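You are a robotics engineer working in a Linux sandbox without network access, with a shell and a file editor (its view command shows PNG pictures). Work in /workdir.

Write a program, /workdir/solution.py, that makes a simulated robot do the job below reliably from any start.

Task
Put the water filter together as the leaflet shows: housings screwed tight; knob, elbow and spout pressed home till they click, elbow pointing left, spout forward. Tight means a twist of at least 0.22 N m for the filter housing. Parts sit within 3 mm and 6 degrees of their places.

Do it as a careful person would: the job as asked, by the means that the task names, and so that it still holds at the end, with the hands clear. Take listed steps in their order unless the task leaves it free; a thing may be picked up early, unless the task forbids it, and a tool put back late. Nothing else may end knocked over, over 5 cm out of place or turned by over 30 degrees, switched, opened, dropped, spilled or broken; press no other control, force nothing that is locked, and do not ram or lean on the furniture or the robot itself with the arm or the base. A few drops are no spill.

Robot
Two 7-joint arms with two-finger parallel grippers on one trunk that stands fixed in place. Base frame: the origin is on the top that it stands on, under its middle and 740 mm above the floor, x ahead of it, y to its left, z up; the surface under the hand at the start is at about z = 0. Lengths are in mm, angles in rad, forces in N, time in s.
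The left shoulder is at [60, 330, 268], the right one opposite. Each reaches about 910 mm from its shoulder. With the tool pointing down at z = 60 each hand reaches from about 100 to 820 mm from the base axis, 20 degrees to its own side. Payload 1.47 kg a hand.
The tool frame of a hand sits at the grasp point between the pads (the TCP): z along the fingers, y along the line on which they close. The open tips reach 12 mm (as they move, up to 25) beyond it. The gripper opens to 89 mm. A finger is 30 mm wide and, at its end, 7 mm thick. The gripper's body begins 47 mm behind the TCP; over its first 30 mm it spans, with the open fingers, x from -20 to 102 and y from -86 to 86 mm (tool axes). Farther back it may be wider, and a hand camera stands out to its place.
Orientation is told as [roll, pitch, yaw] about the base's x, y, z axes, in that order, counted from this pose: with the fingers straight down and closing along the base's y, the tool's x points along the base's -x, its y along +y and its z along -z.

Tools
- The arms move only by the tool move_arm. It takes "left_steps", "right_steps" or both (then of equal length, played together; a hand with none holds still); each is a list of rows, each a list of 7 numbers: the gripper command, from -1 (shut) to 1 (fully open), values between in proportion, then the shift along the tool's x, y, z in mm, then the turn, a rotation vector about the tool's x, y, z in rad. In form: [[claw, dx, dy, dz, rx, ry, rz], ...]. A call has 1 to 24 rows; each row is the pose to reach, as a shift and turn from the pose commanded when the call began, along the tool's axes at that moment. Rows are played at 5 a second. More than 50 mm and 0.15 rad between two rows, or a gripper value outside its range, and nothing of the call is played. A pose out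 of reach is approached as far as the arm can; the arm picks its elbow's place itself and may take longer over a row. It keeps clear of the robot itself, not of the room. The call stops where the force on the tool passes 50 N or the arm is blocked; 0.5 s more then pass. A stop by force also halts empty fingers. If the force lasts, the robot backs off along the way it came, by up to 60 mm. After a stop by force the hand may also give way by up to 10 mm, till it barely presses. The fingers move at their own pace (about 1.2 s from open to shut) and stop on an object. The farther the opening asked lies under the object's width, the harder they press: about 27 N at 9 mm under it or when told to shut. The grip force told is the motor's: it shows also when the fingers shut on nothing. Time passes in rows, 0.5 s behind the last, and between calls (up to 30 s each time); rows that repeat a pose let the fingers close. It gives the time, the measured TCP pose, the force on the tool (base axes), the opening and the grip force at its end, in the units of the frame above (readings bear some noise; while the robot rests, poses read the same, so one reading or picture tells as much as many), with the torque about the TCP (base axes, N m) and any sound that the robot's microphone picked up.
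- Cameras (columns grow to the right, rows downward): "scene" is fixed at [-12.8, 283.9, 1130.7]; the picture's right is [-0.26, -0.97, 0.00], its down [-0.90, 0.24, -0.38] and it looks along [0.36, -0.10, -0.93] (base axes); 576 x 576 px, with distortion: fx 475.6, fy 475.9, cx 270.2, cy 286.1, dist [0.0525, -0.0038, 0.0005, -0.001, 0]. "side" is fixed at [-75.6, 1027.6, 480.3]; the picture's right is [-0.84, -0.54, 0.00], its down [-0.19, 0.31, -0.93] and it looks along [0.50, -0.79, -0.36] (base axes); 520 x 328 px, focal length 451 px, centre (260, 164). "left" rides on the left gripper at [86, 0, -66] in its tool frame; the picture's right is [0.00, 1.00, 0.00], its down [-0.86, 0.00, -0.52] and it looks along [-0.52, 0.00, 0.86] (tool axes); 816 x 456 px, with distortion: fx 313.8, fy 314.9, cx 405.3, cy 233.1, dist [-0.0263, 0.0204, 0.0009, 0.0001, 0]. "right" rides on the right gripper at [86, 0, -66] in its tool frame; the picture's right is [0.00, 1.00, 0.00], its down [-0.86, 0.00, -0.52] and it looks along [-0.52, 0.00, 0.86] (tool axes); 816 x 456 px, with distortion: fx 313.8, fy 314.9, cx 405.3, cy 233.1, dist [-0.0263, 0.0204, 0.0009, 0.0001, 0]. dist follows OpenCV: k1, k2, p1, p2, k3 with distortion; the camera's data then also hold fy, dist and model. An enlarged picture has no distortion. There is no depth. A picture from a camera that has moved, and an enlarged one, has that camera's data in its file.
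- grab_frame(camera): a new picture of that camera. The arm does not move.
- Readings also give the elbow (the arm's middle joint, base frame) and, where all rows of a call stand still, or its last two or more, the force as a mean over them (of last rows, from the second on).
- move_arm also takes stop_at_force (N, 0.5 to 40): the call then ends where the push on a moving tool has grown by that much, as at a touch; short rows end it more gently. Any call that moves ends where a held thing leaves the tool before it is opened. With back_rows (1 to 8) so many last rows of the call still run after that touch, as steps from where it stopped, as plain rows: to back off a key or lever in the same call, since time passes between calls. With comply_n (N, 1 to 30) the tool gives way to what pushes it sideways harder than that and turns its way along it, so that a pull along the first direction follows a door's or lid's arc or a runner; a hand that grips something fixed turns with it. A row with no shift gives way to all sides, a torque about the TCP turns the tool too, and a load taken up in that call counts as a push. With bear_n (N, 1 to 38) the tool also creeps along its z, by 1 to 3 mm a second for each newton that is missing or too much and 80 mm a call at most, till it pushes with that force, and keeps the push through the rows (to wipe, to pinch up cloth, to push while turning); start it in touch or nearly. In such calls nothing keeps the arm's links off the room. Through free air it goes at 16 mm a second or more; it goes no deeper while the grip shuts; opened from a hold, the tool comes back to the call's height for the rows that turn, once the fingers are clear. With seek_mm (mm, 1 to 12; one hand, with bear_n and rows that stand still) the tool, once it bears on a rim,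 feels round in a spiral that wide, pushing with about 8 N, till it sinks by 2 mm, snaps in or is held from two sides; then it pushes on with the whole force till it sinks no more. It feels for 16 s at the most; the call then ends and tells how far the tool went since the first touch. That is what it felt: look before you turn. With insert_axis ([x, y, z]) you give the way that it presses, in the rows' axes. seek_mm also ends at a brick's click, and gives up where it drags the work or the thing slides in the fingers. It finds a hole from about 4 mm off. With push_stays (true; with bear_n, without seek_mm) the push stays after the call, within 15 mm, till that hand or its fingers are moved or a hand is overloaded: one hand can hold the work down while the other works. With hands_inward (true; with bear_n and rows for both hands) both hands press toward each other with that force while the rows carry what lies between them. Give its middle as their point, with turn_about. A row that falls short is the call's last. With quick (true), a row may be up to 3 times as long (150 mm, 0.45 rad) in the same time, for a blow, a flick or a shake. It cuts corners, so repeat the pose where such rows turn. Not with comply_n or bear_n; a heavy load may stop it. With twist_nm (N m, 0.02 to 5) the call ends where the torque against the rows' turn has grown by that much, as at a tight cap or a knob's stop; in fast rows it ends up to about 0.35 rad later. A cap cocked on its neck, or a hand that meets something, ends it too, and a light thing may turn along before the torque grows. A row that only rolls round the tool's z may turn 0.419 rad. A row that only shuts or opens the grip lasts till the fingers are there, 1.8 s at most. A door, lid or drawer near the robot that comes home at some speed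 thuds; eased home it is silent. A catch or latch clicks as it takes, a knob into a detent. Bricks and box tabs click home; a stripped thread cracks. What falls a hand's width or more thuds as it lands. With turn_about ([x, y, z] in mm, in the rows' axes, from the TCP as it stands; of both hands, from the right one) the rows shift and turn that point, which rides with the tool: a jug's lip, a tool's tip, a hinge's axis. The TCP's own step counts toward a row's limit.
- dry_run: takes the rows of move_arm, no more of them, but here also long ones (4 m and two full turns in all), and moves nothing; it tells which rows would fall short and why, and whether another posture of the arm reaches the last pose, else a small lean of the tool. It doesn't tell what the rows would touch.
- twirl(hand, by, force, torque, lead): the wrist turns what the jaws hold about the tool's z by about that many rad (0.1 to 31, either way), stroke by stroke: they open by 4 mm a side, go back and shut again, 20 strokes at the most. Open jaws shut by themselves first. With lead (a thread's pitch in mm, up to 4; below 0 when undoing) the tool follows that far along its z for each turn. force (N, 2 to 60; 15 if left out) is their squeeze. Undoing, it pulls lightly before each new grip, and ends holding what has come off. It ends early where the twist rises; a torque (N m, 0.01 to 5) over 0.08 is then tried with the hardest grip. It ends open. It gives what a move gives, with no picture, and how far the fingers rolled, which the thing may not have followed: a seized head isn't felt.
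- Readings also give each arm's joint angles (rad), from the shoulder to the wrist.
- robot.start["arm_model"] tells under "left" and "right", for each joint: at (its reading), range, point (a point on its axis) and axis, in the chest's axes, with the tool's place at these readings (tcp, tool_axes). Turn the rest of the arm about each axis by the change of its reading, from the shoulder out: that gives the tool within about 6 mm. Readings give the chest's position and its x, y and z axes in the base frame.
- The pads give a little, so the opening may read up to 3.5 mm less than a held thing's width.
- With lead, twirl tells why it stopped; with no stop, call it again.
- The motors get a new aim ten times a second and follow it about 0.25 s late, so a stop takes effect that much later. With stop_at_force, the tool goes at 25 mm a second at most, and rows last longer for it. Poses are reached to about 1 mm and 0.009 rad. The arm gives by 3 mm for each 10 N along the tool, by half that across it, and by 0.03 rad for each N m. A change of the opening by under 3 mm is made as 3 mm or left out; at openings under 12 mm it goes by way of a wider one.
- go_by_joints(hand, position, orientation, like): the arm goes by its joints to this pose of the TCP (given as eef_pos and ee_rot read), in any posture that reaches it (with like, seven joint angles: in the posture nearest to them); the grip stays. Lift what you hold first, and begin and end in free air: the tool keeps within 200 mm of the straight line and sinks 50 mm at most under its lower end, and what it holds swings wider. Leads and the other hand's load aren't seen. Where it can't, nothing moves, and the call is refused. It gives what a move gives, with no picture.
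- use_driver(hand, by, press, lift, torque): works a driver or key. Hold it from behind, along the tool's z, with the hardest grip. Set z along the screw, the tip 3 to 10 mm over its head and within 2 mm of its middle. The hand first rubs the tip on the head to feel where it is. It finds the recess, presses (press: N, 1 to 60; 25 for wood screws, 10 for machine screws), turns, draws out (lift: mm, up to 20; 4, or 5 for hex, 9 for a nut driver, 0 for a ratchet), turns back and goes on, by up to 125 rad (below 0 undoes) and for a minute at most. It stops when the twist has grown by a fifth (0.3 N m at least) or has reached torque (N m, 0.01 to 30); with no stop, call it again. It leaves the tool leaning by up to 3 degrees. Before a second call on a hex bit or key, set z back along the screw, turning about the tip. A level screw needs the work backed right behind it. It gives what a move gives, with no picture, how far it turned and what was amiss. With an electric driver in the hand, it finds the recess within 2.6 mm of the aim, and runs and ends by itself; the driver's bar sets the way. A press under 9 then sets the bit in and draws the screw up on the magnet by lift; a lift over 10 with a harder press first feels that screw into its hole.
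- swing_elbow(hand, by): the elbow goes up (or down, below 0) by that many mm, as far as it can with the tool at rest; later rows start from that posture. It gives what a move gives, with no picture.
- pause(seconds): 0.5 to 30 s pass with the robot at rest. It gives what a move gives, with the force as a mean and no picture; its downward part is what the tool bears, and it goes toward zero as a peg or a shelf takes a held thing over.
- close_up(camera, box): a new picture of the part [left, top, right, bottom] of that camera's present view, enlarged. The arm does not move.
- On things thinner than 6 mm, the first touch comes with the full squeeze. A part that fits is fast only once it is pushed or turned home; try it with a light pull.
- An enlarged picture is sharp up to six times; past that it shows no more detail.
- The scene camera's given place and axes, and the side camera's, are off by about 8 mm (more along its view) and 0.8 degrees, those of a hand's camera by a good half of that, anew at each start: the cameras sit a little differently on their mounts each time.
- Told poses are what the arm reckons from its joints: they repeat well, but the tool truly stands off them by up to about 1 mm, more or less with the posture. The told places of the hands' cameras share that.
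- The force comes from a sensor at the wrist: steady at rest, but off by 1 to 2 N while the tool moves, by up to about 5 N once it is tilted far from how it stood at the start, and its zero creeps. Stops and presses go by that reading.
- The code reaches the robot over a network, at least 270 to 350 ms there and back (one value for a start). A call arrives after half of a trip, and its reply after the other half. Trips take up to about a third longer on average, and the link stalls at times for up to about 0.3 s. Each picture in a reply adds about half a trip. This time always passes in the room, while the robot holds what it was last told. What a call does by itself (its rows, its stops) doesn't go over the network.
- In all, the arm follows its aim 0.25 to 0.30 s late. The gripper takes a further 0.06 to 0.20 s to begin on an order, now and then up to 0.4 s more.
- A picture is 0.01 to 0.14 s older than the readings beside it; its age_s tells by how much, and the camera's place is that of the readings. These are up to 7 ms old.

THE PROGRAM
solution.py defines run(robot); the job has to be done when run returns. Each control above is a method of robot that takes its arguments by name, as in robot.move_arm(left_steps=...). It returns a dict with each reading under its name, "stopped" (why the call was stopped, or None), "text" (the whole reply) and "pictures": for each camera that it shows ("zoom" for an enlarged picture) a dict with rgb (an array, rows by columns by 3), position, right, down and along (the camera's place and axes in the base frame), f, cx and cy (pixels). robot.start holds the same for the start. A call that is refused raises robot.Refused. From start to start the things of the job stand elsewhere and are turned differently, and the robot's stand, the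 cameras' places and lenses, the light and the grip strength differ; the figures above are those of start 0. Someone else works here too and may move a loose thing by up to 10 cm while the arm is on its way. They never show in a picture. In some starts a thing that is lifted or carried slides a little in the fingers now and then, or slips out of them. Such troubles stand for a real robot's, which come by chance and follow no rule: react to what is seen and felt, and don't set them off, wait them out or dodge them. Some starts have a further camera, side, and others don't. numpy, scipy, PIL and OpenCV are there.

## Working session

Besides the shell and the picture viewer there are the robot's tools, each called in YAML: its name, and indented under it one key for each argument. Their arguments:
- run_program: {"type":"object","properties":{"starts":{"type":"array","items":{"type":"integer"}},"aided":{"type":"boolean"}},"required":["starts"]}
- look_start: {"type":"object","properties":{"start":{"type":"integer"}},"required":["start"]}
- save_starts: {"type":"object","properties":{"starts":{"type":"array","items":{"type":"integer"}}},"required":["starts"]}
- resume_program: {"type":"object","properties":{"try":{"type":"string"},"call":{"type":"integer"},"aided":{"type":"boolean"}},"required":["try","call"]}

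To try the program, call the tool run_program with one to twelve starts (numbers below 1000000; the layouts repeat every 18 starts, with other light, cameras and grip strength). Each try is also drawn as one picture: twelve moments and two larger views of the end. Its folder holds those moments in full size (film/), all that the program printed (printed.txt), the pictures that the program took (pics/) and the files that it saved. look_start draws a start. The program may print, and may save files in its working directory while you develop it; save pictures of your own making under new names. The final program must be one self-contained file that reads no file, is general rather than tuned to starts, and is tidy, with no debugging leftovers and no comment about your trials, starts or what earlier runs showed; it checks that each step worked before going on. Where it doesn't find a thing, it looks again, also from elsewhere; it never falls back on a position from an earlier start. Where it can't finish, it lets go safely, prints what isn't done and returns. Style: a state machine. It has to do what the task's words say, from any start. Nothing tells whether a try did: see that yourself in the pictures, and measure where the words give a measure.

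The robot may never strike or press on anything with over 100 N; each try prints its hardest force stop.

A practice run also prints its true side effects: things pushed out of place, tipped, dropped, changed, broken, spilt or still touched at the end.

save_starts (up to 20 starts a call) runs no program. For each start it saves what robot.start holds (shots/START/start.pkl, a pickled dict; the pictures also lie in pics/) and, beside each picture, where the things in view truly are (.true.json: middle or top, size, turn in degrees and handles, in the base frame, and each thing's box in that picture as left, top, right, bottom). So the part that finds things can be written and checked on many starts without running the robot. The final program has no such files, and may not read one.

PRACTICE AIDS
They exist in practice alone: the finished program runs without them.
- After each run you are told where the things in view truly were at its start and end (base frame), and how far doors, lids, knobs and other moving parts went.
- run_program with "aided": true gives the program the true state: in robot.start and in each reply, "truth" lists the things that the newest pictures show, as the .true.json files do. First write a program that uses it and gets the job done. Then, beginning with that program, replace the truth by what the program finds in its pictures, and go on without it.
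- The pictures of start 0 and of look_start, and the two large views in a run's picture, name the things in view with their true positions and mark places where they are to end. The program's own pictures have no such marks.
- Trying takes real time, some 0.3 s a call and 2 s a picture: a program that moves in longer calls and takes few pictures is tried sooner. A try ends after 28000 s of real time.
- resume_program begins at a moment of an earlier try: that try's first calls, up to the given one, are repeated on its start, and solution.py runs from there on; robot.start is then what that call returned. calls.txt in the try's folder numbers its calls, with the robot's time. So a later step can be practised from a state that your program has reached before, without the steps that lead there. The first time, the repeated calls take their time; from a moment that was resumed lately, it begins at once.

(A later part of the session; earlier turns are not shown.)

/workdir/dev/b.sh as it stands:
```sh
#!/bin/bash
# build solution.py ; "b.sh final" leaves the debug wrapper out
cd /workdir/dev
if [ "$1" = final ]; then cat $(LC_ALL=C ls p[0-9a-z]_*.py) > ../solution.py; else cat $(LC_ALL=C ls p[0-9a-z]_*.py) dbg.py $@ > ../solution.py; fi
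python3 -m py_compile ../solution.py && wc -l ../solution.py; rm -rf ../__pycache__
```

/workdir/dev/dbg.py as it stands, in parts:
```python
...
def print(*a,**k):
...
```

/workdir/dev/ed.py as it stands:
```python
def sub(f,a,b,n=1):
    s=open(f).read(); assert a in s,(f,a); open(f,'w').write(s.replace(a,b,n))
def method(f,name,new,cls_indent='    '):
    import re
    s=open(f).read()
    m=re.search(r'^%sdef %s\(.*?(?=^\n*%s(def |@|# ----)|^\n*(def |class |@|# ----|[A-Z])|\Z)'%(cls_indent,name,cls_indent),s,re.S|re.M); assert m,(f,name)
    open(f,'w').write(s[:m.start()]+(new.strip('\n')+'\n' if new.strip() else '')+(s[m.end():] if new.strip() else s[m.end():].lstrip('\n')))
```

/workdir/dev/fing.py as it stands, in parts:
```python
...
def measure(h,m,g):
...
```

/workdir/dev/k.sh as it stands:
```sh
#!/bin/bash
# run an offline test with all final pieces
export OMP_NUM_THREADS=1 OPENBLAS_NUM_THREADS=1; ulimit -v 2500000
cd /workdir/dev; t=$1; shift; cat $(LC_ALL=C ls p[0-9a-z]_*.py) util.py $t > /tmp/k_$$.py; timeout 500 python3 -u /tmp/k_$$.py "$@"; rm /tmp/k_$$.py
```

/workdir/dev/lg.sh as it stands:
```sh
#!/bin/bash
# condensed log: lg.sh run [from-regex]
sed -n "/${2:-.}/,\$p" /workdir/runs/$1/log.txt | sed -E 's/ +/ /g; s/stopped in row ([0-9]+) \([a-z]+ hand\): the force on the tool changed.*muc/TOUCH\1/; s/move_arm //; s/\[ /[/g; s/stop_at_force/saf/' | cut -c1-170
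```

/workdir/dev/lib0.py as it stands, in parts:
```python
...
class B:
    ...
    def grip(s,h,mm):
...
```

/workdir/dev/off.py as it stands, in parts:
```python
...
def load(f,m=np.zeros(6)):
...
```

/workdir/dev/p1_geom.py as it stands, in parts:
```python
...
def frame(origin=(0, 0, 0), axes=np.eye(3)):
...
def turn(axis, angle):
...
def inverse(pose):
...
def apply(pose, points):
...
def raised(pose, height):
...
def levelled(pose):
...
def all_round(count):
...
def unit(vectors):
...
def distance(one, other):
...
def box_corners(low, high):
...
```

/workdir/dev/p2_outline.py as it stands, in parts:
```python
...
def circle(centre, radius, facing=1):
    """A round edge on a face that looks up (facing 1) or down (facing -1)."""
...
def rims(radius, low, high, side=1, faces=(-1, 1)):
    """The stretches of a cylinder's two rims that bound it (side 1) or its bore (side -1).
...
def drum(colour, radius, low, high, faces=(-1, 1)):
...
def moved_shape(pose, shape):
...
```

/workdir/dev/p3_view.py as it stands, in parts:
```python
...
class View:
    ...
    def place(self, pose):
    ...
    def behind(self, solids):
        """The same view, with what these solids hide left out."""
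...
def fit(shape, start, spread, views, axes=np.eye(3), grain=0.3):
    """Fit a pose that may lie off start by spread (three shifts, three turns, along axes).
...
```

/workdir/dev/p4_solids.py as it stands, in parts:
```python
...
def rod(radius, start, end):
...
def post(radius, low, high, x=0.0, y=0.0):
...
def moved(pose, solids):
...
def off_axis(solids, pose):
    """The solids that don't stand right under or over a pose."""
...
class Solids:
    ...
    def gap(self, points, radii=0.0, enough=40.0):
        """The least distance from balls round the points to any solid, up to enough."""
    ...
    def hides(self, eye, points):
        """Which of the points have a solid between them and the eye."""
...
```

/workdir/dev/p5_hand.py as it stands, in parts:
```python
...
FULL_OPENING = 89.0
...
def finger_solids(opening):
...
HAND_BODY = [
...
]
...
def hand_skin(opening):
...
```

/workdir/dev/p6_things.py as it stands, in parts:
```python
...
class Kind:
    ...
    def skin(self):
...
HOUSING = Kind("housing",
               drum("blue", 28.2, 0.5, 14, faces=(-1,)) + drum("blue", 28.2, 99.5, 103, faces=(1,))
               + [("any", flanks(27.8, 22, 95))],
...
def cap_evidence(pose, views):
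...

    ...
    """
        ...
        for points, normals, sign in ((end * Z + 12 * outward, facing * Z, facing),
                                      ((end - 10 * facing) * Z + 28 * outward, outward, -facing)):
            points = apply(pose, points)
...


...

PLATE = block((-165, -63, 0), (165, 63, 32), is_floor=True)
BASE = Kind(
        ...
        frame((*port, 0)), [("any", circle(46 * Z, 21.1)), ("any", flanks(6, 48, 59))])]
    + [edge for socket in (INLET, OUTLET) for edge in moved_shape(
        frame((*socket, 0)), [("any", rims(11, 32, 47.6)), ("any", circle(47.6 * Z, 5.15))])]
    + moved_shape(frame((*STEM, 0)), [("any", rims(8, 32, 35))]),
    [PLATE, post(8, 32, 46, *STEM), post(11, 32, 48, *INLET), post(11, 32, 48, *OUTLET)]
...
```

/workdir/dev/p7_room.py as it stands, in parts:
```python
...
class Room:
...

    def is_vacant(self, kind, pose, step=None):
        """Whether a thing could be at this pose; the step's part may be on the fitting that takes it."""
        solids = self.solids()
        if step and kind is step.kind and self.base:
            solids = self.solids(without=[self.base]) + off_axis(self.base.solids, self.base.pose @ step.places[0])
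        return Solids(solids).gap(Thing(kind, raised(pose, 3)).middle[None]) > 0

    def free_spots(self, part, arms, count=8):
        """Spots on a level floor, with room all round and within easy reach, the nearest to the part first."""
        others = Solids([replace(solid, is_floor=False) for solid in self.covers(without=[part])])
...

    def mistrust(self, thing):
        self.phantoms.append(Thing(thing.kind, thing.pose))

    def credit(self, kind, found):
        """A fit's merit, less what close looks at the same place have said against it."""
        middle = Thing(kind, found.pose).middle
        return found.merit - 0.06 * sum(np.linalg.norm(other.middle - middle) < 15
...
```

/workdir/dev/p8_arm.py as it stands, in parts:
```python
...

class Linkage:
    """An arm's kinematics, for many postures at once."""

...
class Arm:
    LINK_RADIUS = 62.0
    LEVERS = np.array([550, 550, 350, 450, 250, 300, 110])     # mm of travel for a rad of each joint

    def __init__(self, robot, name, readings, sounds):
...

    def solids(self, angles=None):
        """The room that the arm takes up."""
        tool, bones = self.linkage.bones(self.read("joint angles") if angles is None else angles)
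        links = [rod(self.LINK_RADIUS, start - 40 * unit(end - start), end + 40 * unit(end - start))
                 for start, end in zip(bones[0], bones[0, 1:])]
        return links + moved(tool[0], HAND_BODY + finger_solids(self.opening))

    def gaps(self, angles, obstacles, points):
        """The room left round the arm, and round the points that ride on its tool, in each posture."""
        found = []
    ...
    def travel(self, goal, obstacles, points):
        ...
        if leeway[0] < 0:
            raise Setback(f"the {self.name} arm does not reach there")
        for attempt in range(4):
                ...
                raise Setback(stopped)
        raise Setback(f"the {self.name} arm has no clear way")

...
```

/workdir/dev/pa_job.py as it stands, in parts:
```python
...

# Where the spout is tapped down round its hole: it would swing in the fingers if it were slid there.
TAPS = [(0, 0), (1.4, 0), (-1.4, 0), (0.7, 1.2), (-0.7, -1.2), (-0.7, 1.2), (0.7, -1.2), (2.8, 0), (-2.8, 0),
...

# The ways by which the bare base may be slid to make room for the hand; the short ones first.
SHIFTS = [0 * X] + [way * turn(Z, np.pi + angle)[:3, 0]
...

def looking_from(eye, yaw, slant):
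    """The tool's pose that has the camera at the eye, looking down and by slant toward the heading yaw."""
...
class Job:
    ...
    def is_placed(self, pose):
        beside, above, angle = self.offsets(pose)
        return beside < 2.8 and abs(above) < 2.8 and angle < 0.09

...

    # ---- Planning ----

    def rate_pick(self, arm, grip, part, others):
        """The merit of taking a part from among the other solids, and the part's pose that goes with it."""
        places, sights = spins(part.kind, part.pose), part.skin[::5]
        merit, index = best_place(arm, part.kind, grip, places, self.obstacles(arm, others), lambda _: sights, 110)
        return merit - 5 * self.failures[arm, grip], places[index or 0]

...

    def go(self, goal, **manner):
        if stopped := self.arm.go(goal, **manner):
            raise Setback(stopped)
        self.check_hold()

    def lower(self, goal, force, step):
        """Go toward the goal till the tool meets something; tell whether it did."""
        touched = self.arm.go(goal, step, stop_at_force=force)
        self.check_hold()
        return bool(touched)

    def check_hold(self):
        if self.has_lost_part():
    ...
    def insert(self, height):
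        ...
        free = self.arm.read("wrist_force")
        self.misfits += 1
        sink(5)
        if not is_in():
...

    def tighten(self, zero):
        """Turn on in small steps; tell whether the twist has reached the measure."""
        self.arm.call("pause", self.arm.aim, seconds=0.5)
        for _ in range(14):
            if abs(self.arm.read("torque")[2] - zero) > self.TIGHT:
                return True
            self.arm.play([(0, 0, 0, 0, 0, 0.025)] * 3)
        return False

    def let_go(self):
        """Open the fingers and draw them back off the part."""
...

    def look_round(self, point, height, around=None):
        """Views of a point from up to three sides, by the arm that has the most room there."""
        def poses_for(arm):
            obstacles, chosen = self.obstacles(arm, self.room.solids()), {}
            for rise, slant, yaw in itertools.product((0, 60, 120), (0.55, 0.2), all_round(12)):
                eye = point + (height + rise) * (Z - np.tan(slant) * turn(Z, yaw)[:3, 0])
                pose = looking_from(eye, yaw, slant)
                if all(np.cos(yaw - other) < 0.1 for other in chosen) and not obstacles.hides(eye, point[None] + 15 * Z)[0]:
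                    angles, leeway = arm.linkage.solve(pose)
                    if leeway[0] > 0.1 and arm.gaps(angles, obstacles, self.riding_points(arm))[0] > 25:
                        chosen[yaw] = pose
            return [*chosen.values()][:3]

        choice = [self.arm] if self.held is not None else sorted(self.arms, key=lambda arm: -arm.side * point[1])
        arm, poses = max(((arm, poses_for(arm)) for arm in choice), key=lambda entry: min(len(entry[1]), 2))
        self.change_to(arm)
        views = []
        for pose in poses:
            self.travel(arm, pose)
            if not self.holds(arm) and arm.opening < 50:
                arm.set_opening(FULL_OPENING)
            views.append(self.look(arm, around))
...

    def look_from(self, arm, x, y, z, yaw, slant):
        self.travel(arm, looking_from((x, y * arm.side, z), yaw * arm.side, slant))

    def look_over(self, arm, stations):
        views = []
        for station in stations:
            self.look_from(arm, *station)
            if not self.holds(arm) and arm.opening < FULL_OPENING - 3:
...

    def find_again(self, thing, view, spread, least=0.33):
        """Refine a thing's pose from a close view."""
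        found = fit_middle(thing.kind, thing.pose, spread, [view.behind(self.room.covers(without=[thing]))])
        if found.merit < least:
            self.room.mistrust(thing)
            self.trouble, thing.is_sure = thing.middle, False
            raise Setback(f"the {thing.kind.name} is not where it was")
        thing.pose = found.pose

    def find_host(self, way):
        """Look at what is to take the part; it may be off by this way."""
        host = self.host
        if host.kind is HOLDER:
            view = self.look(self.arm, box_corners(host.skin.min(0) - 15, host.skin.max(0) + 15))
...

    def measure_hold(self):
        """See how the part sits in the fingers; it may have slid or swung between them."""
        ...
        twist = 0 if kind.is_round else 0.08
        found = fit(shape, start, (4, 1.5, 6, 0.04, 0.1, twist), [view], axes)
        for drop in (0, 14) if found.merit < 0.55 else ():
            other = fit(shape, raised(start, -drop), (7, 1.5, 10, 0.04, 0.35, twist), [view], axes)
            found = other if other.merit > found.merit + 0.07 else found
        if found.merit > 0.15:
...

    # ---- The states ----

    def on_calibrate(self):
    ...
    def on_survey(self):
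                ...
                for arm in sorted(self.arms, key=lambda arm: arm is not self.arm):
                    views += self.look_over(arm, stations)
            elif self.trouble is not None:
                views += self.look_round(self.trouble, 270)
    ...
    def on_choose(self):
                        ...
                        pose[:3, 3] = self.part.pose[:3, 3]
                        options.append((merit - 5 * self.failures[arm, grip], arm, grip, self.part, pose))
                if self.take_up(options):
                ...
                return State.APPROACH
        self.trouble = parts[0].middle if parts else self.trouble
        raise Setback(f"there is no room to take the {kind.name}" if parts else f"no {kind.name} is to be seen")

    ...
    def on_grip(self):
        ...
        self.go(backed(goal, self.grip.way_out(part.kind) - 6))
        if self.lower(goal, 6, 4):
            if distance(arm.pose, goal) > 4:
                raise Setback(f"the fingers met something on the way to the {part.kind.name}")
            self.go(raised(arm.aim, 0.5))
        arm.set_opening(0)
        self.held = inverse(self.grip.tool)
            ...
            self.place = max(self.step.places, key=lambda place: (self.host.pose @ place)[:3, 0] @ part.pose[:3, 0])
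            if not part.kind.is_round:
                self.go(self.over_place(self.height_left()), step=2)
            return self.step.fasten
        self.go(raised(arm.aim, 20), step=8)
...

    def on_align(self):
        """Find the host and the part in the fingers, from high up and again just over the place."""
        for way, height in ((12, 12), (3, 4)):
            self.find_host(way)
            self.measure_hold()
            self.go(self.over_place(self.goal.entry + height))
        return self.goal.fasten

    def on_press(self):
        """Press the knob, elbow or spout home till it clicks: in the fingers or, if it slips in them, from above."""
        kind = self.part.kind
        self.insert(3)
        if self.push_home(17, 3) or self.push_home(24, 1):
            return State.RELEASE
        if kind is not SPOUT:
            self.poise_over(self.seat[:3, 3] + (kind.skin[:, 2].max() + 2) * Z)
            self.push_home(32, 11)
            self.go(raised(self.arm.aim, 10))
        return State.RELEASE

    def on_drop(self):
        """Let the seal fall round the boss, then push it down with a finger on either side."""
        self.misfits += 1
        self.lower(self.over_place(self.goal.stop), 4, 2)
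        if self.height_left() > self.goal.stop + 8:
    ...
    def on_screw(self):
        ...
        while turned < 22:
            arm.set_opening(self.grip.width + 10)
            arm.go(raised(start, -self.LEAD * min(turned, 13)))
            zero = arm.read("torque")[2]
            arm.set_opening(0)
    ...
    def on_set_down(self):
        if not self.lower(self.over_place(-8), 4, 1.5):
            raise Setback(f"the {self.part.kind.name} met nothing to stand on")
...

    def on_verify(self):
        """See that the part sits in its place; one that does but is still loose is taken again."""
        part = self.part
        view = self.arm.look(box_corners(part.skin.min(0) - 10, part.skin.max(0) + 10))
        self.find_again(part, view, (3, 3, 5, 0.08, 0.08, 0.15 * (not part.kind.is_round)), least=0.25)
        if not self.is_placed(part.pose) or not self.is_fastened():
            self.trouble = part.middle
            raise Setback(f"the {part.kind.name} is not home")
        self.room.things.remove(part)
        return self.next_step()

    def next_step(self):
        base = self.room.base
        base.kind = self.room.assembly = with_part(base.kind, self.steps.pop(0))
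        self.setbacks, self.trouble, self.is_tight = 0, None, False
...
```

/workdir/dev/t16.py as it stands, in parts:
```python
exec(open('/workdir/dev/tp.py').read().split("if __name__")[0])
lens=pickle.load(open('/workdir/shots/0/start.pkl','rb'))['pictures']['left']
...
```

```bash
cd /workdir/dev; cat > /tmp/e.py <<'E'
import sys; sys.path.insert(0,'/workdir/dev')
from ed import *
sub('p6_things.py','drum("blue", 28.2, 0.5, 14, faces=(-1,)) + drum("blue", 28.2, 99.5, 103, faces=(1,))','drum("blue", 28.2, 0.7, 17.5, faces=(-1,)) + drum("blue", 28.2, 98, 102, faces=(1,))')
sub('p6_things.py','(end - 10 * facing)','(end - 12 * facing)')
sub('p6_things.py','''    + [edge for socket in (INLET, OUTLET) for edge in moved_shape(
        frame((*socket, 0)), [("any", rims(11, 32, 47.6)), ("any", circle(47.6 * Z, 5.15))])]
''','''    + [edge for socket in (INLET, OUTLET) for edge in moved_shape(frame((*socket, 0)), SOCKET)]
''')
sub('p6_things.py','PLATE = block','SOCKET = [("any", rims(11, 32, 47.6)), ("any", circle(47.6 * Z, 5.15))]\nPLATE = block')
# room
method('p7_room.py','is_vacant','''
    def is_vacant(self, kind, pose, step=None):
        """Whether a thing could be at this pose; the step's part may be on the fitting that takes it."""
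        thing, solids = Thing(kind, raised(pose, 3)), self.solids()
        if step and kind is step.kind and self.base:
            solids = self.solids(without=[self.base]) + off_axis(self.base.solids, self.base.pose @ step.places[0])
        return (Solids(solids).gap(thing.middle[None]) > 0
                and all(np.linalg.norm(other.middle - thing.middle) > 20 for other in self.all(kind)))
''')
# arm
method('p8_arm.py','solids','''
    def solids(self, angles=None):
        """The room that the robot keeps free round the arm."""
        tool, bones = self.linkage.bones(self.read("joint angles") if angles is None else angles)
        links = [rod(self.LINK_RADIUS + self.BERTH, start - 70 * unit(end - start), end + 70 * unit(end - start))
                 for start, end in zip(bones[0], bones[0, 1:])]
        return links + moved(tool[0], [replace(solid, half=solid.half + self.BERTH)
                                       for solid in HAND_BODY + finger_solids(self.opening)])
''')
sub('p8_arm.py',"    LINK_RADIUS = 62.0\n","    LINK_RADIUS = 62.0\n    BERTH = 60.0        # that the other arm has to give it\n")
E
python3 /tmp/e.py; cat t19.py; cat > t24.py <<'E'
# margins with the inflated other arm at the probe's stop points
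E
python3 - <<'E'
import pickle
P=pickle.load(open('/workdir/runs/026_start30/probe.pkl','rb'))
import collections
for p in P[:12]: print(p[0],p[3][:400].replace('\n',' | '))
E
```

```text
J=ck('026_start30','*PARK'); D=pickle.load(open('/workdir/runs/026_start30/probe.pkl','rb'))
import collections
print(collections.Counter(re.sub(r'[-\d.]+','#',r)[:150] for *_,r in D).most_common(6))
rows=[]
for name,A,B,r in D:
    if 'row 1' in r: continue
    m=re.search(r'row 2: (.*?); short by ([\d.]+) mm and ([\d.]+) rad',r)
    if not m: continue
    a=[x for x in J.arms if x.name==name][0]; o=[x for x in J.arms if x is not a][0]
    P=B.copy(); P[:3,3]+=unit(A[:3,3]-B[:3,3])*float(m[2])
    q,l=a.linkage.solve(P); H=hand_skin(89)
    def g(sol):
        S=Solids(sol); tool,b=a.linkage.bones(q); _,e,w,f=b[0]
        return S.gap(apply(tool[0],H),enough=300),S.gap(np.r_[np.linspace(e,w,7),[f]],a.LINK_RADIUS+np.array([10,3,0,0,0,0,0,-15]),enough=300)
    sh=lambda x:[post(70,0,330,*x.linkage.shoulder[:2])]
    rows.append((m[1][-22:],name[0],P[:3,3].round(),float(m[3]),round(l[0],2),np.round(g(sh(o))),np.round(g(o.solids(o.parked)[:1])),np.round(g(MAST)),np.round(g(sh(a)))))
rows.sort(key=lambda r:r[0])
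for k,grp in itertools.groupby(rows,key=lambda r:r[0]):
    grp=list(grp); print('==',k,len(grp))
    for r in grp[:45 if 'other' in k else 22]: print('  ',*r[1:])
print(o.linkage.bones(o.parked)[1])
left left hand would fall short: row 1, 2 (row 1: the arm is stretched; short by 78.0 mm and 0.541 rad; no clear posture reaches the last pose from here)
left left hand would fall short: row 2 (row 2: the arm would meet the other arm; short by 84.0 mm and 0.0 rad; no clear posture reaches the last pose from here)
left left hand would fall short: row 2 (row 2: the arm would meet the other arm; short by 100.0 mm and 0.0 rad; no clear posture reaches the last pose from here)
left left hand would fall short: row 1, 2 (row 1: the arm is stretched; short by 68.0 mm and 0.105 rad; no clear posture reaches the last pose from here)
left left hand would fall short: row 2 (row 2: the arm would meet the robot's body; short by 89.0 mm and 0.0 rad; no clear posture reaches the last pose from here)
left left hand would fall short: row 2 (row 2: the arm would meet the other arm; short by 135.0 mm and 0.0 rad; no clear posture reaches the last pose from here)
left left hand would fall short: row 1, 2 (row 1: the arm is stretched; short by 57.0 mm and 0.035 rad; no clear posture reaches the last pose from here)
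left left hand would fall short: row 2 (row 2: the arm would meet the robot's body; short by 16.0 mm and 0.0 rad; no clear posture reaches the last pose from here; it does with the tool turned by [-0.087, 0.227, 0.07] rad about the base axes)
left left hand would fall short: row 1, 2 (row 1: joint 4 at its end (1 is at the shoulder); short by 92.0 mm and 0.14 rad; no clear posture reaches the last pose from here)
left every row is in reach
left left hand would fall short: row 2 (row 2: joint 2, 4 at its end (1 is at the shoulder); short by 80.0 mm and 0.0 rad; no clear posture reaches the last pose from here)
left left hand would fall short: row 2 (row 2: the arm would meet the robot's body; short by 59.0 mm and 0.0 rad; no clear posture reaches the last pose from here)
```

```bash
cd /workdir/dev; cat > /tmp/e.py <<'E'
import sys; sys.path.insert(0,'/workdir/dev')
from ed import *
method('p8_arm.py','solids','''
    def solids(self, angles=None):
        """The room that the robot keeps free round the arm."""
        tool, bones = self.linkage.bones(self.read("joint angles") if angles is None else angles)
        links = [rod(self.LINK_RADIUS, start, end) for start, end in zip(bones[0], bones[0, 1:])]
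        hand = moved(tool[0], HAND_BODY + finger_solids(self.opening))
        return [replace(solid, half=solid.half + self.BERTH)
                for solid in [post(self.LINK_RADIUS, 0, 270, *self.linkage.shoulder[:2]), *links, *hand]]
''')
E
python3 /tmp/e.py; cat > t24.py <<'E'
J=ck('026_start30','*PARK'); D=pickle.load(open('/workdir/runs/026_start30/probe.pkl','rb'))
out={}
for name,A,B,r in D:
    if 'row 1' in r: continue
    m=re.search(r'row 2: (.*?); short by ([\d.]+) mm and ([\d.]+) rad',r)
    if not m or 'meet' not in m[1]: continue
    a=[x for x in J.arms if x.name==name][0]; o=[x for x in J.arms if x is not a][0]
    P=B.copy(); P[:3,3]+=unit(A[:3,3]-B[:3,3])*float(m[2])
    q,l=a.linkage.solve(P)
    g=a.gaps(q,Solids(o.solids(o.parked)+J.room.fixtures[1:]),hand_skin(89))[0]
    out.setdefault(m[1],[]).append((round(g),int(P[2,3]),P[:2,3].round().tolist()))
for k,v in out.items(): print(k,sorted(x[0] for x in v)); print(sorted(v)[-8:])
E
./k.sh t24.py
```

```text
the arm would meet the other arm [-65, -64, -62, -61, -56, -52, -52, -51, -48, -46, -45, -43, -41, -40, -40, -39, -39, -36, -34, -34, -31, -30, -30, -30, -30, -30, -28, -27, -26, -24, -24, -20, -20, -18, -18, -17, -16, -16, -16, -16, -15, -15, -15, -14, -11, -10, -9, -9, -9, -8, -7, -4, -3, -2, -2, 1, 1, 2, 2, 3, 4, 6, 6, 7, 7, 8, 8, 9, 9, 10, 10, 10, 12, 13, 13, 14, 16]
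[(10, 100, [284.0, -347.0]), (10, 100, [295.0, 355.0]), (10, 350, [199.0, 256.0]), (12, 200, [278.0, 346.0]), (13, 40, [315.0, 328.0]), (13, 40, [321.0, 299.0]), (14, 40, [369.0, 285.0]), (16, 200, [216.0, -262.0])]
the arm would meet the robot's body [-63, -63, -61, -60, -58, -56, -54, -52, -51, -50, -46, -44, -44, -44, -43, -43, -43, -41, -41, -41, -40, -39, -38, -37, -37, -36, -36, -36, -35, -34, -34, -32, -32, -30, -29, -28, -28, -28, -27, -25, -24, -23, -20, -18, -17, -16, -15, -14, -12, -9, -8, -8, -6, -6, -5, -3, -1, -1, 4, 11, 11, 11, 11, 14]
[(-1, 200, [142.0, -274.0]), (-1, 200, [153.0, -369.0]), (4, 100, [90.0, 206.0]), (11, 200, [61.0, 59.0]), (11, 200, [66.0, -47.0]), (11, 200, [74.0, -24.0]), (11, 200, [76.0, -15.0]), (14, 200, [67.0, 5.0])]
```

```bash
cd /workdir/dev; ./lg.sh 024_start31 | grep -n -B12 -A6 "survey 7" | cut -c1-160; cat > t25.py <<'E'
for run,s,ckn in [a.split(',') for a in sys.argv[1:]]:
    J=ck(run,ckn); V=views_of(f'/workdir/runs/{run}/survey{s}.pkl'); b=J.room.base
    V=[v.behind(J.room.covers(without=[b])) for v in V]
    f=fit_middle(b.kind,b.pose,(6,6,1,.003,.003,.04),V,grain=.9); print(pp(f),f.merit)
    sheet([overlay(v,[(b.kind.shape,f.pose)]) for v in V[:4]],2,700)
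E
ls ../runs/024_start31/ck | grep SURVEY
```

```text
328- fit 98 measure_hold m0.49 n67 moved [0.2 -0.1 -0.7] [-1.3 -1. 0. ] -> [515.8 -275. 256.6] [0.5 -1.5 -74.7]
329- fit 99 measure_hold m0.38 n54 moved [-0.6 1.2 -1.6] [2.1 0.6 -0. ] -> [515. -273.8 255.6] [-0.2 2.2 -74.7]
330- fit 100 measure_hold m0.48 n65 moved [-0.1 0.3 12.9] [-1.2 -0.7 0. ] -> [515.4 -274.7 256.1] [0.3 -1.3 -74.7]
331- fit 101 find_again m0.22 n23 moved [0. -0.1 0.3] [0. 0. -0.1] -> [511.1 -261.5 0.3] [-0. 0. -164.7]
332-align: the base is not where it was
333-[659 t1179 cpu136] RECOVER right housing
334-[660 t1181 cpu136] SURVEY right housing
335- survey 6 12 views
336- found base [511. -261.4 0. ] [0. 0. -164.6] False T [512. -262. 31.]
337- found housing [357.4 -496.2 105.6] [-178.5 0.6 179.8] False T [357. -498. 57.]
338- found spout [464. -592.2 17.2] [0.7 0.4 -86.2] True T [463. -618. 88.]
339- found elbow [361.2 -592.9 19.5] [0.2 0.1 -86.2] True T [363. -601. 28.]
340: survey 7 22 views
341- found base [511. -261.4 0. ] [0. 0. -164.6] False T [512. -262. 31.]
342- found housing [356.7 -496.9 105. ] [-179.2 1. 180. ] False T [357. -498. 57.]
343- found spout [464. -592.2 17.3] [0.7 0.4 -86.7] True T [463. -618. 88.]
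344- found elbow [361.5 -592.9 17.9] [0.2 -0.1 -85.8] True T [363. -601. 28.]
345-survey: the base is not to be seen
346-[734 t1322 cpu198] RECOVER right housing
1030_SURVEY.pkl
1104_SURVEY.pkl
32_SURVEY.pkl
470_SURVEY.pkl
513_SURVEY.pkl
562_SURVEY.pkl
611_SURVEY.pkl
660_SURVEY.pkl
734_SURVEY.pkl
808_SURVEY.pkl
882_SURVEY.pkl
956_SURVEY.pkl
```

```bash
cd /workdir/dev; ./k.sh t25.py 024_start31,6,660_SURVEY
```

```text
[ 511.41 -261.04   -0.36] rot [  -0.01    0.   -164.61] sup 0.57 n 957 0.5605184303875559
```

View /workdir/pics/a.png

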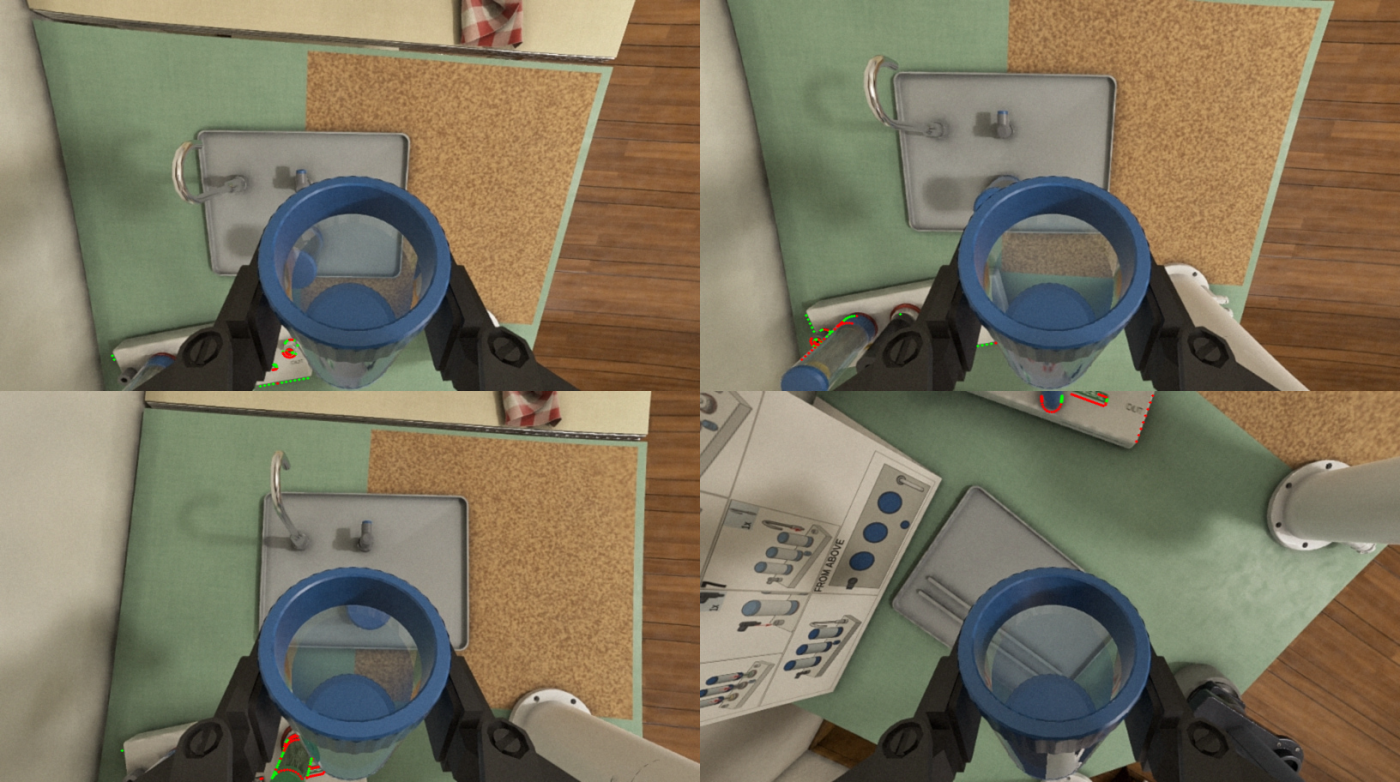

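```bash
cd /workdir/dev; cat > /tmp/e.py <<'E'
import sys,re; sys.path.insert(0,'/workdir/dev')
from ed import *
f='pa_job.py'
method('p7_room.py','mistrust','''
    def mistrust(self, thing):
        thing.is_sure = False
        if thing.kind in PARTS:
            self.phantoms.append(Thing(thing.kind, thing.pose))
''')
s=open(f).read()
a=s.index("# Where the spout is tapped"); b=s.index("# The ways by which the bare base")
s=s[:a]+s[b:]; open(f,'w').write(s)
sub(f,"        return beside < 2.8 and abs(above) < 2.8 and angle < 0.09","        return beside < 2.8 and abs(above) < (4 if self.step.fasten is State.PRESS else 2.8) and angle < 0.09")
sub(f,"merit - 5 * self.failures[arm, grip], places[index or 0]","merit - self.penalty(arm, grip), places[index or 0]")
sub(f,"(merit - 5 * self.failures[arm, grip], arm,","(merit - self.penalty(arm, grip), arm,")
sub(f,'''    # ---- Planning ----

''','''    # ---- Planning ----

    def penalty(self, arm, grip):
        return 4 * self.failures[arm, grip] ** 2

''')
method(f,'go','''
    def go(self, goal, **manner):
        if stopped := self.arm.go(goal, **manner):
            raise Setback(stopped)
        self.check_hold()
        if distance(self.arm.pose, goal) > 8:
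            self.arm.aim = self.arm.pose
            raise Setback(f"the {self.arm.name} arm falls short")
''')
sub(f,'''    def check_hold(self):''','''    def straighten(self):
        """Turn the held part, where it is, into line with its place."""
        axes = levelled(self.host.pose)[:3, :3] @ self.place[:3, :3]
        self.go(frame((self.arm.pose @ self.held)[:3, 3], axes) @ inverse(self.held), step=2)

    def check_hold(self):''')
method(f,'insert','''
    def sink(self, height, force):
        """Lower the part to this height above its place, or till it meets this force; tell whether it is there."""
        for margin, step in ((12, 4), (0, 1.5)):
            way = self.height_left() - height - margin
            if way > 1 and self.lower(raised(self.arm.aim, -way), force, step):
                break
        return self.height_left() < height + 2.5

    def insert(self, height):
        """Lower the part to this height above its place, feeling for the hole if it catches on the rim."""
        free = self.arm.read("wrist_force")
        if self.part.kind is SPOUT:
            self.tap_in()
        elif not self.sink(height, 5):
            self.measure_hold()
            if self.height_left() > height + 2.5:
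                self.arm.play(np.zeros((2, 6)), bear_n=9, seek_mm=4, insert_axis=(-self.arm.pose[2, :3]).tolist())
                self.arm.ease(free)
        if not self.sink(height, 7):
            raise Setback(f"the {self.part.kind.name} does not go in")

    def tap_in(self):
        """Find the spout's hole by taps, each where it is likeliest: if slid about, the spout would swing."""
        arm, entry, misses = self.arm, self.goal.entry, []
        spots = np.array(list(itertools.product(np.linspace(-5, 5, 41), repeat=2)))
        while len(misses) < 22:
            self.sink(entry - 8, 3)
            if self.height_left() < entry - 4:
                return
            misses.append(arm.pose)
            self.go(raised(arm.aim, 2.5))
            if len(misses) in (1, 10):
                self.sight_hole(misses[-1])
            back = inverse(self.host.pose @ self.place)
            odds = -np.sum((spots / (2.0, 1.5)) ** 2, 1)
            for tool in misses:
                apart = np.linalg.norm(spots - apply(back @ tool @ self.held, -entry * Z)[:2], axis=1)
                odds -= 4 * np.exp(-(apart / 0.9) ** 2)
            self.go(self.over_place(entry + 2, beside=spots[odds.argmax()]))
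''')
method(f,'tighten','''
    def tighten(self, zero):
        """Turn on in small steps; tell whether the twist has reached the measure."""
        self.arm.call("pause", self.arm.aim, seconds=0.5)
        for _ in range(14):
            if self.arm.read("torque")[2] - zero > self.TIGHT:
                return True
            self.arm.play([(0, 0, 0, 0, 0, 0.025)] * 3)
        return False
''')
method(f,'look_round','''
    def look_round(self, point, height, around=None):
        """Views of a point from up to three sides, by the arm that has the most room there."""
        covers = Solids([solid for solid in self.room.solids() if Solids([solid]).gap(point[None]) > 20])

        def poses_for(arm):
            obstacles, chosen = self.obstacles(arm, self.room.solids()), {}
            for rise, slant, yaw in itertools.product((0, 60, 120), (0.55, 0.2), all_round(12)):
                eye = point + (height + rise) * (Z - np.tan(slant) * turn(Z, yaw)[:3, 0])
                pose = looking_from(eye, yaw, slant)
                if all(np.cos(yaw - other) < 0.1 for other in chosen) and not covers.hides(eye, point[None])[0]:
                    angles, leeway = arm.linkage.solve(pose)
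                    if leeway[0] > 0.1 and arm.gaps(angles, obstacles, self.riding_points(arm))[0] > 25:
                        chosen[yaw] = pose
            return [*chosen.values()][:3]

        choice = [self.arm] if self.held is not None else sorted(self.arms, key=lambda arm: -arm.side * point[1])
        arm, poses = max(((arm, poses_for(arm)) for arm in choice), key=lambda entry: min(len(entry[1]), 2))
        self.change_to(arm)
        return self.look_from(arm, poses, around)
''')
method(f,'look_from','''
    def look_from(self, arm, poses, around=None):
        """Views from those of the poses that the arm can get to."""
        views = []
        for pose in poses:
            with contextlib.suppress(NoWay):
                self.travel(arm, pose)
                if not self.holds(arm) and arm.opening < 50:
                    arm.set_opening(FULL_OPENING)
                views.append(self.look(arm, around))
        return views
''')
method(f,'look_over','')
sub(f,'''def looking_from(eye, yaw, slant):''','''def station_pose(arm, x, y, z, yaw, slant):
    return looking_from((x, y * arm.side, z), yaw * arm.side, slant)


def looking_from(eye, yaw, slant):''')
sub(f,"self.look_from(arm, *station)","self.travel(arm, station_pose(arm, *station))")
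sub(f,'''                    views += self.look_over(arm, stations)
''','''                    views += self.look_from(arm, [station_pose(arm, *station) for station in stations])
                    self.park(arm)
''')
method(f,'find_again','''
    def find_again(self, thing, view, spread, least=0.33):
        """Refine a thing's pose from a close view; one that is hardly in view is taken to be where it was."""
        found = fit_middle(thing.kind, thing.pose, spread, [view.behind(self.room.covers(without=[thing]))])
        if thing.kind not in PARTS and found.expected < (20 if thing.kind is HOLDER else 90):
            return
        is_same = found.merit > least and found.pose[:3, 2] @ thing.pose[:3, 2] > 0
        if not is_same:
            self.room.mistrust(thing)
            self.trouble = thing.middle
            raise Setback(f"the {thing.kind.name} is not where it was")
        thing.pose = found.pose
''')
sub(f,"found = other if other.merit > found.merit + 0.07 else found","if other.merit > max(0.45, found.merit + 0.15) and other.count > found.count:\n                found = other")
sub(f,"for drop in (0, 14) if found.merit < 0.55 else ():","for drop in (0, 14) if found.merit < 0.45 else ():")
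sub(f,'''    # ---- The states ----
''','''    def sight_hole(self, touch):
        """Measure closely where the spout's foot and its socket are; at the tool's pose touch it stood on the rim."""
        arm, seat = self.arm, self.host.pose @ self.place
        self.held = inverse(touch) @ raised(touch @ self.held, (seat - touch @ self.held)[2, 3] + self.goal.entry) 
        self.go(self.over_place(self.goal.entry + 6, beside=(0, 26)))
        self.measure_hold(slide=0.3)
        view = arm.look(apply(seat, box_corners((-14, -14, -16), (14, 38, 50))))
        spout, socket = arm.pose @ self.held, raised(seat, -seat[2, 3] + self.host.pose[2, 3])
        spread = (3, 3, 0, 0, 0, 0)
        found = fit(SOCKET, socket, spread, [view.behind(moved(spout, SPOUT.solids))], grain=0.2)
        if found.merit > 0.25:
            self.host.pose = frame((found.pose - socket)[:3, 3]) @ self.host.pose
        found = fit(SPOUT.shape, spout, spread, [view], grain=0.2)
        if found.merit > 0.25:
            self.held = inverse(arm.pose) @ found.pose

    # ---- The states ----
''')
sub(f,"    def measure_hold(self):","    def measure_hold(self, slide=6.0):")
sub(f,"(4, 1.5, 6, 0.04, 0.1, twist)","(4, 1.5, slide, 0.04, 0.1, twist)")
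sub(f,"if found.merit < 0.45 else ():","if found.merit < 0.45 and slide > 1 else ():")
# states
sub(f,'''        self.trouble = parts[0].middle if parts else self.trouble
''','''        for part in parts:
            self.room.mistrust(part)
            self.trouble = part.middle
''')
sub(f,'''        if self.lower(goal, 6, 4):
            if distance(arm.pose, goal) > 4:
                raise Setback(f"the fingers met something on the way to the {part.kind.name}")
            self.go(raised(arm.aim, 0.5))
''','''        touched = self.lower(goal, 6, 4)
        if distance(arm.pose, goal) > 4:
            raise Setback(f"the fingers do not get to the {part.kind.name}")
        if touched:
            self.go(raised(arm.aim, 0.5))
''')
sub(f,'''            if not part.kind.is_round:
                self.go(self.over_place(self.height_left()), step=2)
            return self.step.fasten''','''            return self.step.fasten''')
method(f,'on_align','''
    def on_align(self):
        """Find the host and the part in the fingers, from high up and again just over the place."""
        self.misfits += 1
        for way, height in ((12, 12), (3, 4)):
            self.find_host(way)
            self.measure_hold()
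            if self.lower(self.over_place(self.goal.entry + height), 6, 5):
                break
        return self.goal.fasten
''')
method(f,'on_press','''
    def on_press(self):
        """Press the knob, elbow or spout home till it clicks: in the fingers or, if it slips in them, from above."""
        kind = self.part.kind
        self.insert(3)
        if not kind.is_round:
            self.measure_hold(slide=0.3)
            self.straighten()
        if self.push_home(17, 3) or self.push_home(24, 1) or kind is SPOUT and self.push_home(31, 1):
            return State.RELEASE
        if kind is not SPOUT:
            self.poise_over(self.seat[:3, 3] + (kind.skin[:, 2].max() + 2) * Z)
            self.push_home(32, 11)
            self.go(raised(self.arm.aim, 10))
        return State.RELEASE
''')
sub(f,'''        self.misfits += 1
        self.lower(self.over_place(self.goal.stop), 4, 2)''','''        self.lower(self.over_place(self.goal.stop), 4, 2)''')
sub(f,'''            arm.set_opening(self.grip.width + 10)
            arm.go(raised(start''','''            arm.set_opening(self.grip.width + 10)
            arm.aim = arm.pose
            arm.go(raised(start''')
sub(f,"self.over_place(-8), 4, 1.5","self.over_place(-22), 4, 1.5")
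method(f,'on_verify','''
    def on_verify(self):
        """See that the part sits in its place; one that does but is still loose is taken again."""
        part = self.part
        self.find_host(3)
        part.pose = self.host.pose @ self.place
        view = self.arm.look(box_corners(part.skin.min(0) - 10, part.skin.max(0) + 10))
        self.find_again(part, view, (3, 3, 5, 0.08, 0.08, 0.15 * (not part.kind.is_round)), least=0.25)
        if not self.is_placed(part.pose) or not self.is_fastened():
            self.trouble = part.middle
            raise Setback(f"the {part.kind.name} is not home")
        self.room.things.remove(part)
        return self.next_step()
''')
g='p8_arm.py'
sub(g,'''class Linkage:''','''class NoWay(Setback):
    """An arm cannot get to a pose."""


class Linkage:''')
sub(g,'raise Setback(f"the {self.name} arm does not reach','raise NoWay(f"the {self.name} arm does not reach')
sub(g,'raise Setback(f"the {self.name} arm has no clear way','raise NoWay(f"the {self.name} arm has no clear way')
E
python3 /tmp/e.py; ./b.sh; for r in 28 29 19; do ./lg.sh 024_start$r | grep -E "twist_nm.*stopped|tighten" | head -3; ./lg.sh 024_start$r | grep -A7 -m2 -E "twist_nm.*stopped" | cut -c1-130| tail -9; done
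```

```text
2187 ../solution.py
 #399 {'bear_n': 4, 'twist_nm': 0.1} at [262. -310.5 130.7] op 55.6 F[-3.7 -0.6 1.8] T[-0.02, -0.26, 0.06] stopped in row 8 (right hand): the torque grew by the amount as
 #497 {'bear_n': 4, 'twist_nm': 0.1} at [328.1 -259.6 131.7] op 55.2 F[2.2 1. 0.2] T[-0.03, 0.03, -0.21] stopped in row 8 (right hand): the torque grew by the amount aske
 #605 {'bear_n': 4, 'twist_nm': 0.1} at [394.8 -208.3 130.9] op 55.6 F[0.7 -0.3 0.5] T[-0.1, -0.15, -0.38] stopped in row 8 (right hand): the torque grew by the amount as
--
 #497 {'bear_n': 4, 'twist_nm': 0.1} at [328.1 -259.6 131.7] op 55.2 F[2.2 1. 0.2] T[-0.03, 0.03, -0.21] stopped in row 8 (right h
 #499 {} at [328.1 -259.6 131.7] op 55.2 F[0.2 -0.1 0.2] T[0.03, 0.03, 0.18] 
 #500 {} at [328.1 -259.6 131.7] op 55.2 F[-0.5 0.1 0.1] T[-0.05, -0.06, 0.22] 
 #501 {} at [328.1 -259.7 131.7] op 55.2 F[-0.6 -0.2 -0.1] T[-0.04, -0.08, 0.46] 
[501 t892 cpu78] RELEASE right housing
[504 t897 cpu78] VERIFY right housing
 fit 77 find_again m0.66 n96 moved [0. 0. -1.2] [0.2 0. 0. ] -> [327.3 -260. 88.3] [0.1 0.1 -112.5]
[506 t898 cpu79] INSPECT right housing
 #392 {'bear_n': 4, 'twist_nm': 0.1} at [367.1 -210.4 134.4] op 54.8 F[1.5 -3.3 0.4] T[-0.05, 0.16, -0.57] stopped in row 8 (right hand): the torque grew by the amount as
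 #396 {'bear_n': 4, 'twist_nm': 0.1} at [365.8 -208.9 134. ] op 55.1 F[1.1 -0.7 -0.5] T[0.37, 0.11, -0.15] stopped in row 2 (right hand): the torque grew by the amount as
 #486 {'bear_n': 4, 'twist_nm': 0.1} at [442.9 -243.5 133.2] op 55.1 F[-0.7 -0.1 -2. ] T[0.59, -0.51, -0.05] stopped in row 8 (right hand): the torque grew by the amount 
 #392 {'bear_n': 4, 'twist_nm': 0.1} at [367.1 -210.4 134.4] op 54.8 F[1.5 -3.3 0.4] T[-0.05, 0.16, -0.57] stopped in row 8 (right
 #396 {'bear_n': 4, 'twist_nm': 0.1} at [365.8 -208.9 134. ] op 55.1 F[1.1 -0.7 -0.5] T[0.37, 0.11, -0.15] stopped in row 2 (right
 #398 {} at [365.8 -208.9 134. ] op 55.1 F[4.2 -0.9 -0.4] T[0.26, 0.13, 0.2] 
 #399 {} at [365.8 -208.9 134. ] op 55.1 F[4.3 -0.9 -0.8] T[0.22, 0.14, 0.35] 
 #400 {} at [365.8 -208.9 134. ] op 55.1 F[4.6 -1.5 -0.5] T[0.24, 0.17, 0.55] 
[400 t692 cpu72] RELEASE right housing
[403 t696 cpu72] VERIFY right housing
 fit 70 find_again m0.65 n93 moved [-1.7 0.8 -0.8] [0.1 -0.3 0. ] -> [365. -209.1 88.7] [0. 0.3 -158.8]
[405 t698 cpu72] INSPECT right housing
 #452 {'bear_n': 4, 'twist_nm': 0.1} at [292.9 -304.9 132.9] op 56.0 F[3.3 1.9 0.4] T[-0.12, -0.08, -0.01] stopped in row 8 (right hand): the torque grew by the amount as
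 #543 {'bear_n': 4, 'twist_nm': 0.1} at [367.8 -271. 129.9] op 55.7 F[-1.6 -0.1 1.8] T[-0.2, 0.21, 0.09] stopped in row 8 (right hand): the torque grew by the amount aske
 #547 {'bear_n': 4, 'twist_nm': 0.1} at [368. -269.9 133.3] op 55.7 F[-0.6 -0.8 0.3] T[-0.02, 0.04, -0.09] stopped in row 2 (right hand): the torque grew by the amount as
--
 #543 {'bear_n': 4, 'twist_nm': 0.1} at [367.8 -271. 129.9] op 55.7 F[-1.6 -0.1 1.8] T[-0.2, 0.21, 0.09] stopped in row 8 (right h
 #547 {'bear_n': 4, 'twist_nm': 0.1} at [368. -269.9 133.3] op 55.7 F[-0.6 -0.8 0.3] T[-0.02, 0.04, -0.09] stopped in row 2 (right
 #549 {} at [368. -269.9 133.3] op 55.7 F[-0.1 -0.8 0.1] T[0.04, 0.07, 0.04] 
 #550 {} at [368.1 -269.9 133.2] op 55.7 F[0.9 -0.8 -0.1] T[-0.02, -0.1, 0.12] 
 #551 {} at [368.1 -269.9 133.2] op 55.7 F[0. -1. 0.] T[0.1, -0.05, 0.25] 
 #552 {} at [368.1 -270. 133.2] op 55.7 F[0.4 -0.9 0.3] T[0.07, -0.01, 0.33] 
 #553 {} at [368.2 -270. 133.2] op 55.7 F[-0.1 -1.2 0.2] T[0.04, -0.13, 0.61] 
[553 t1015 cpu84] RELEASE right housing
```

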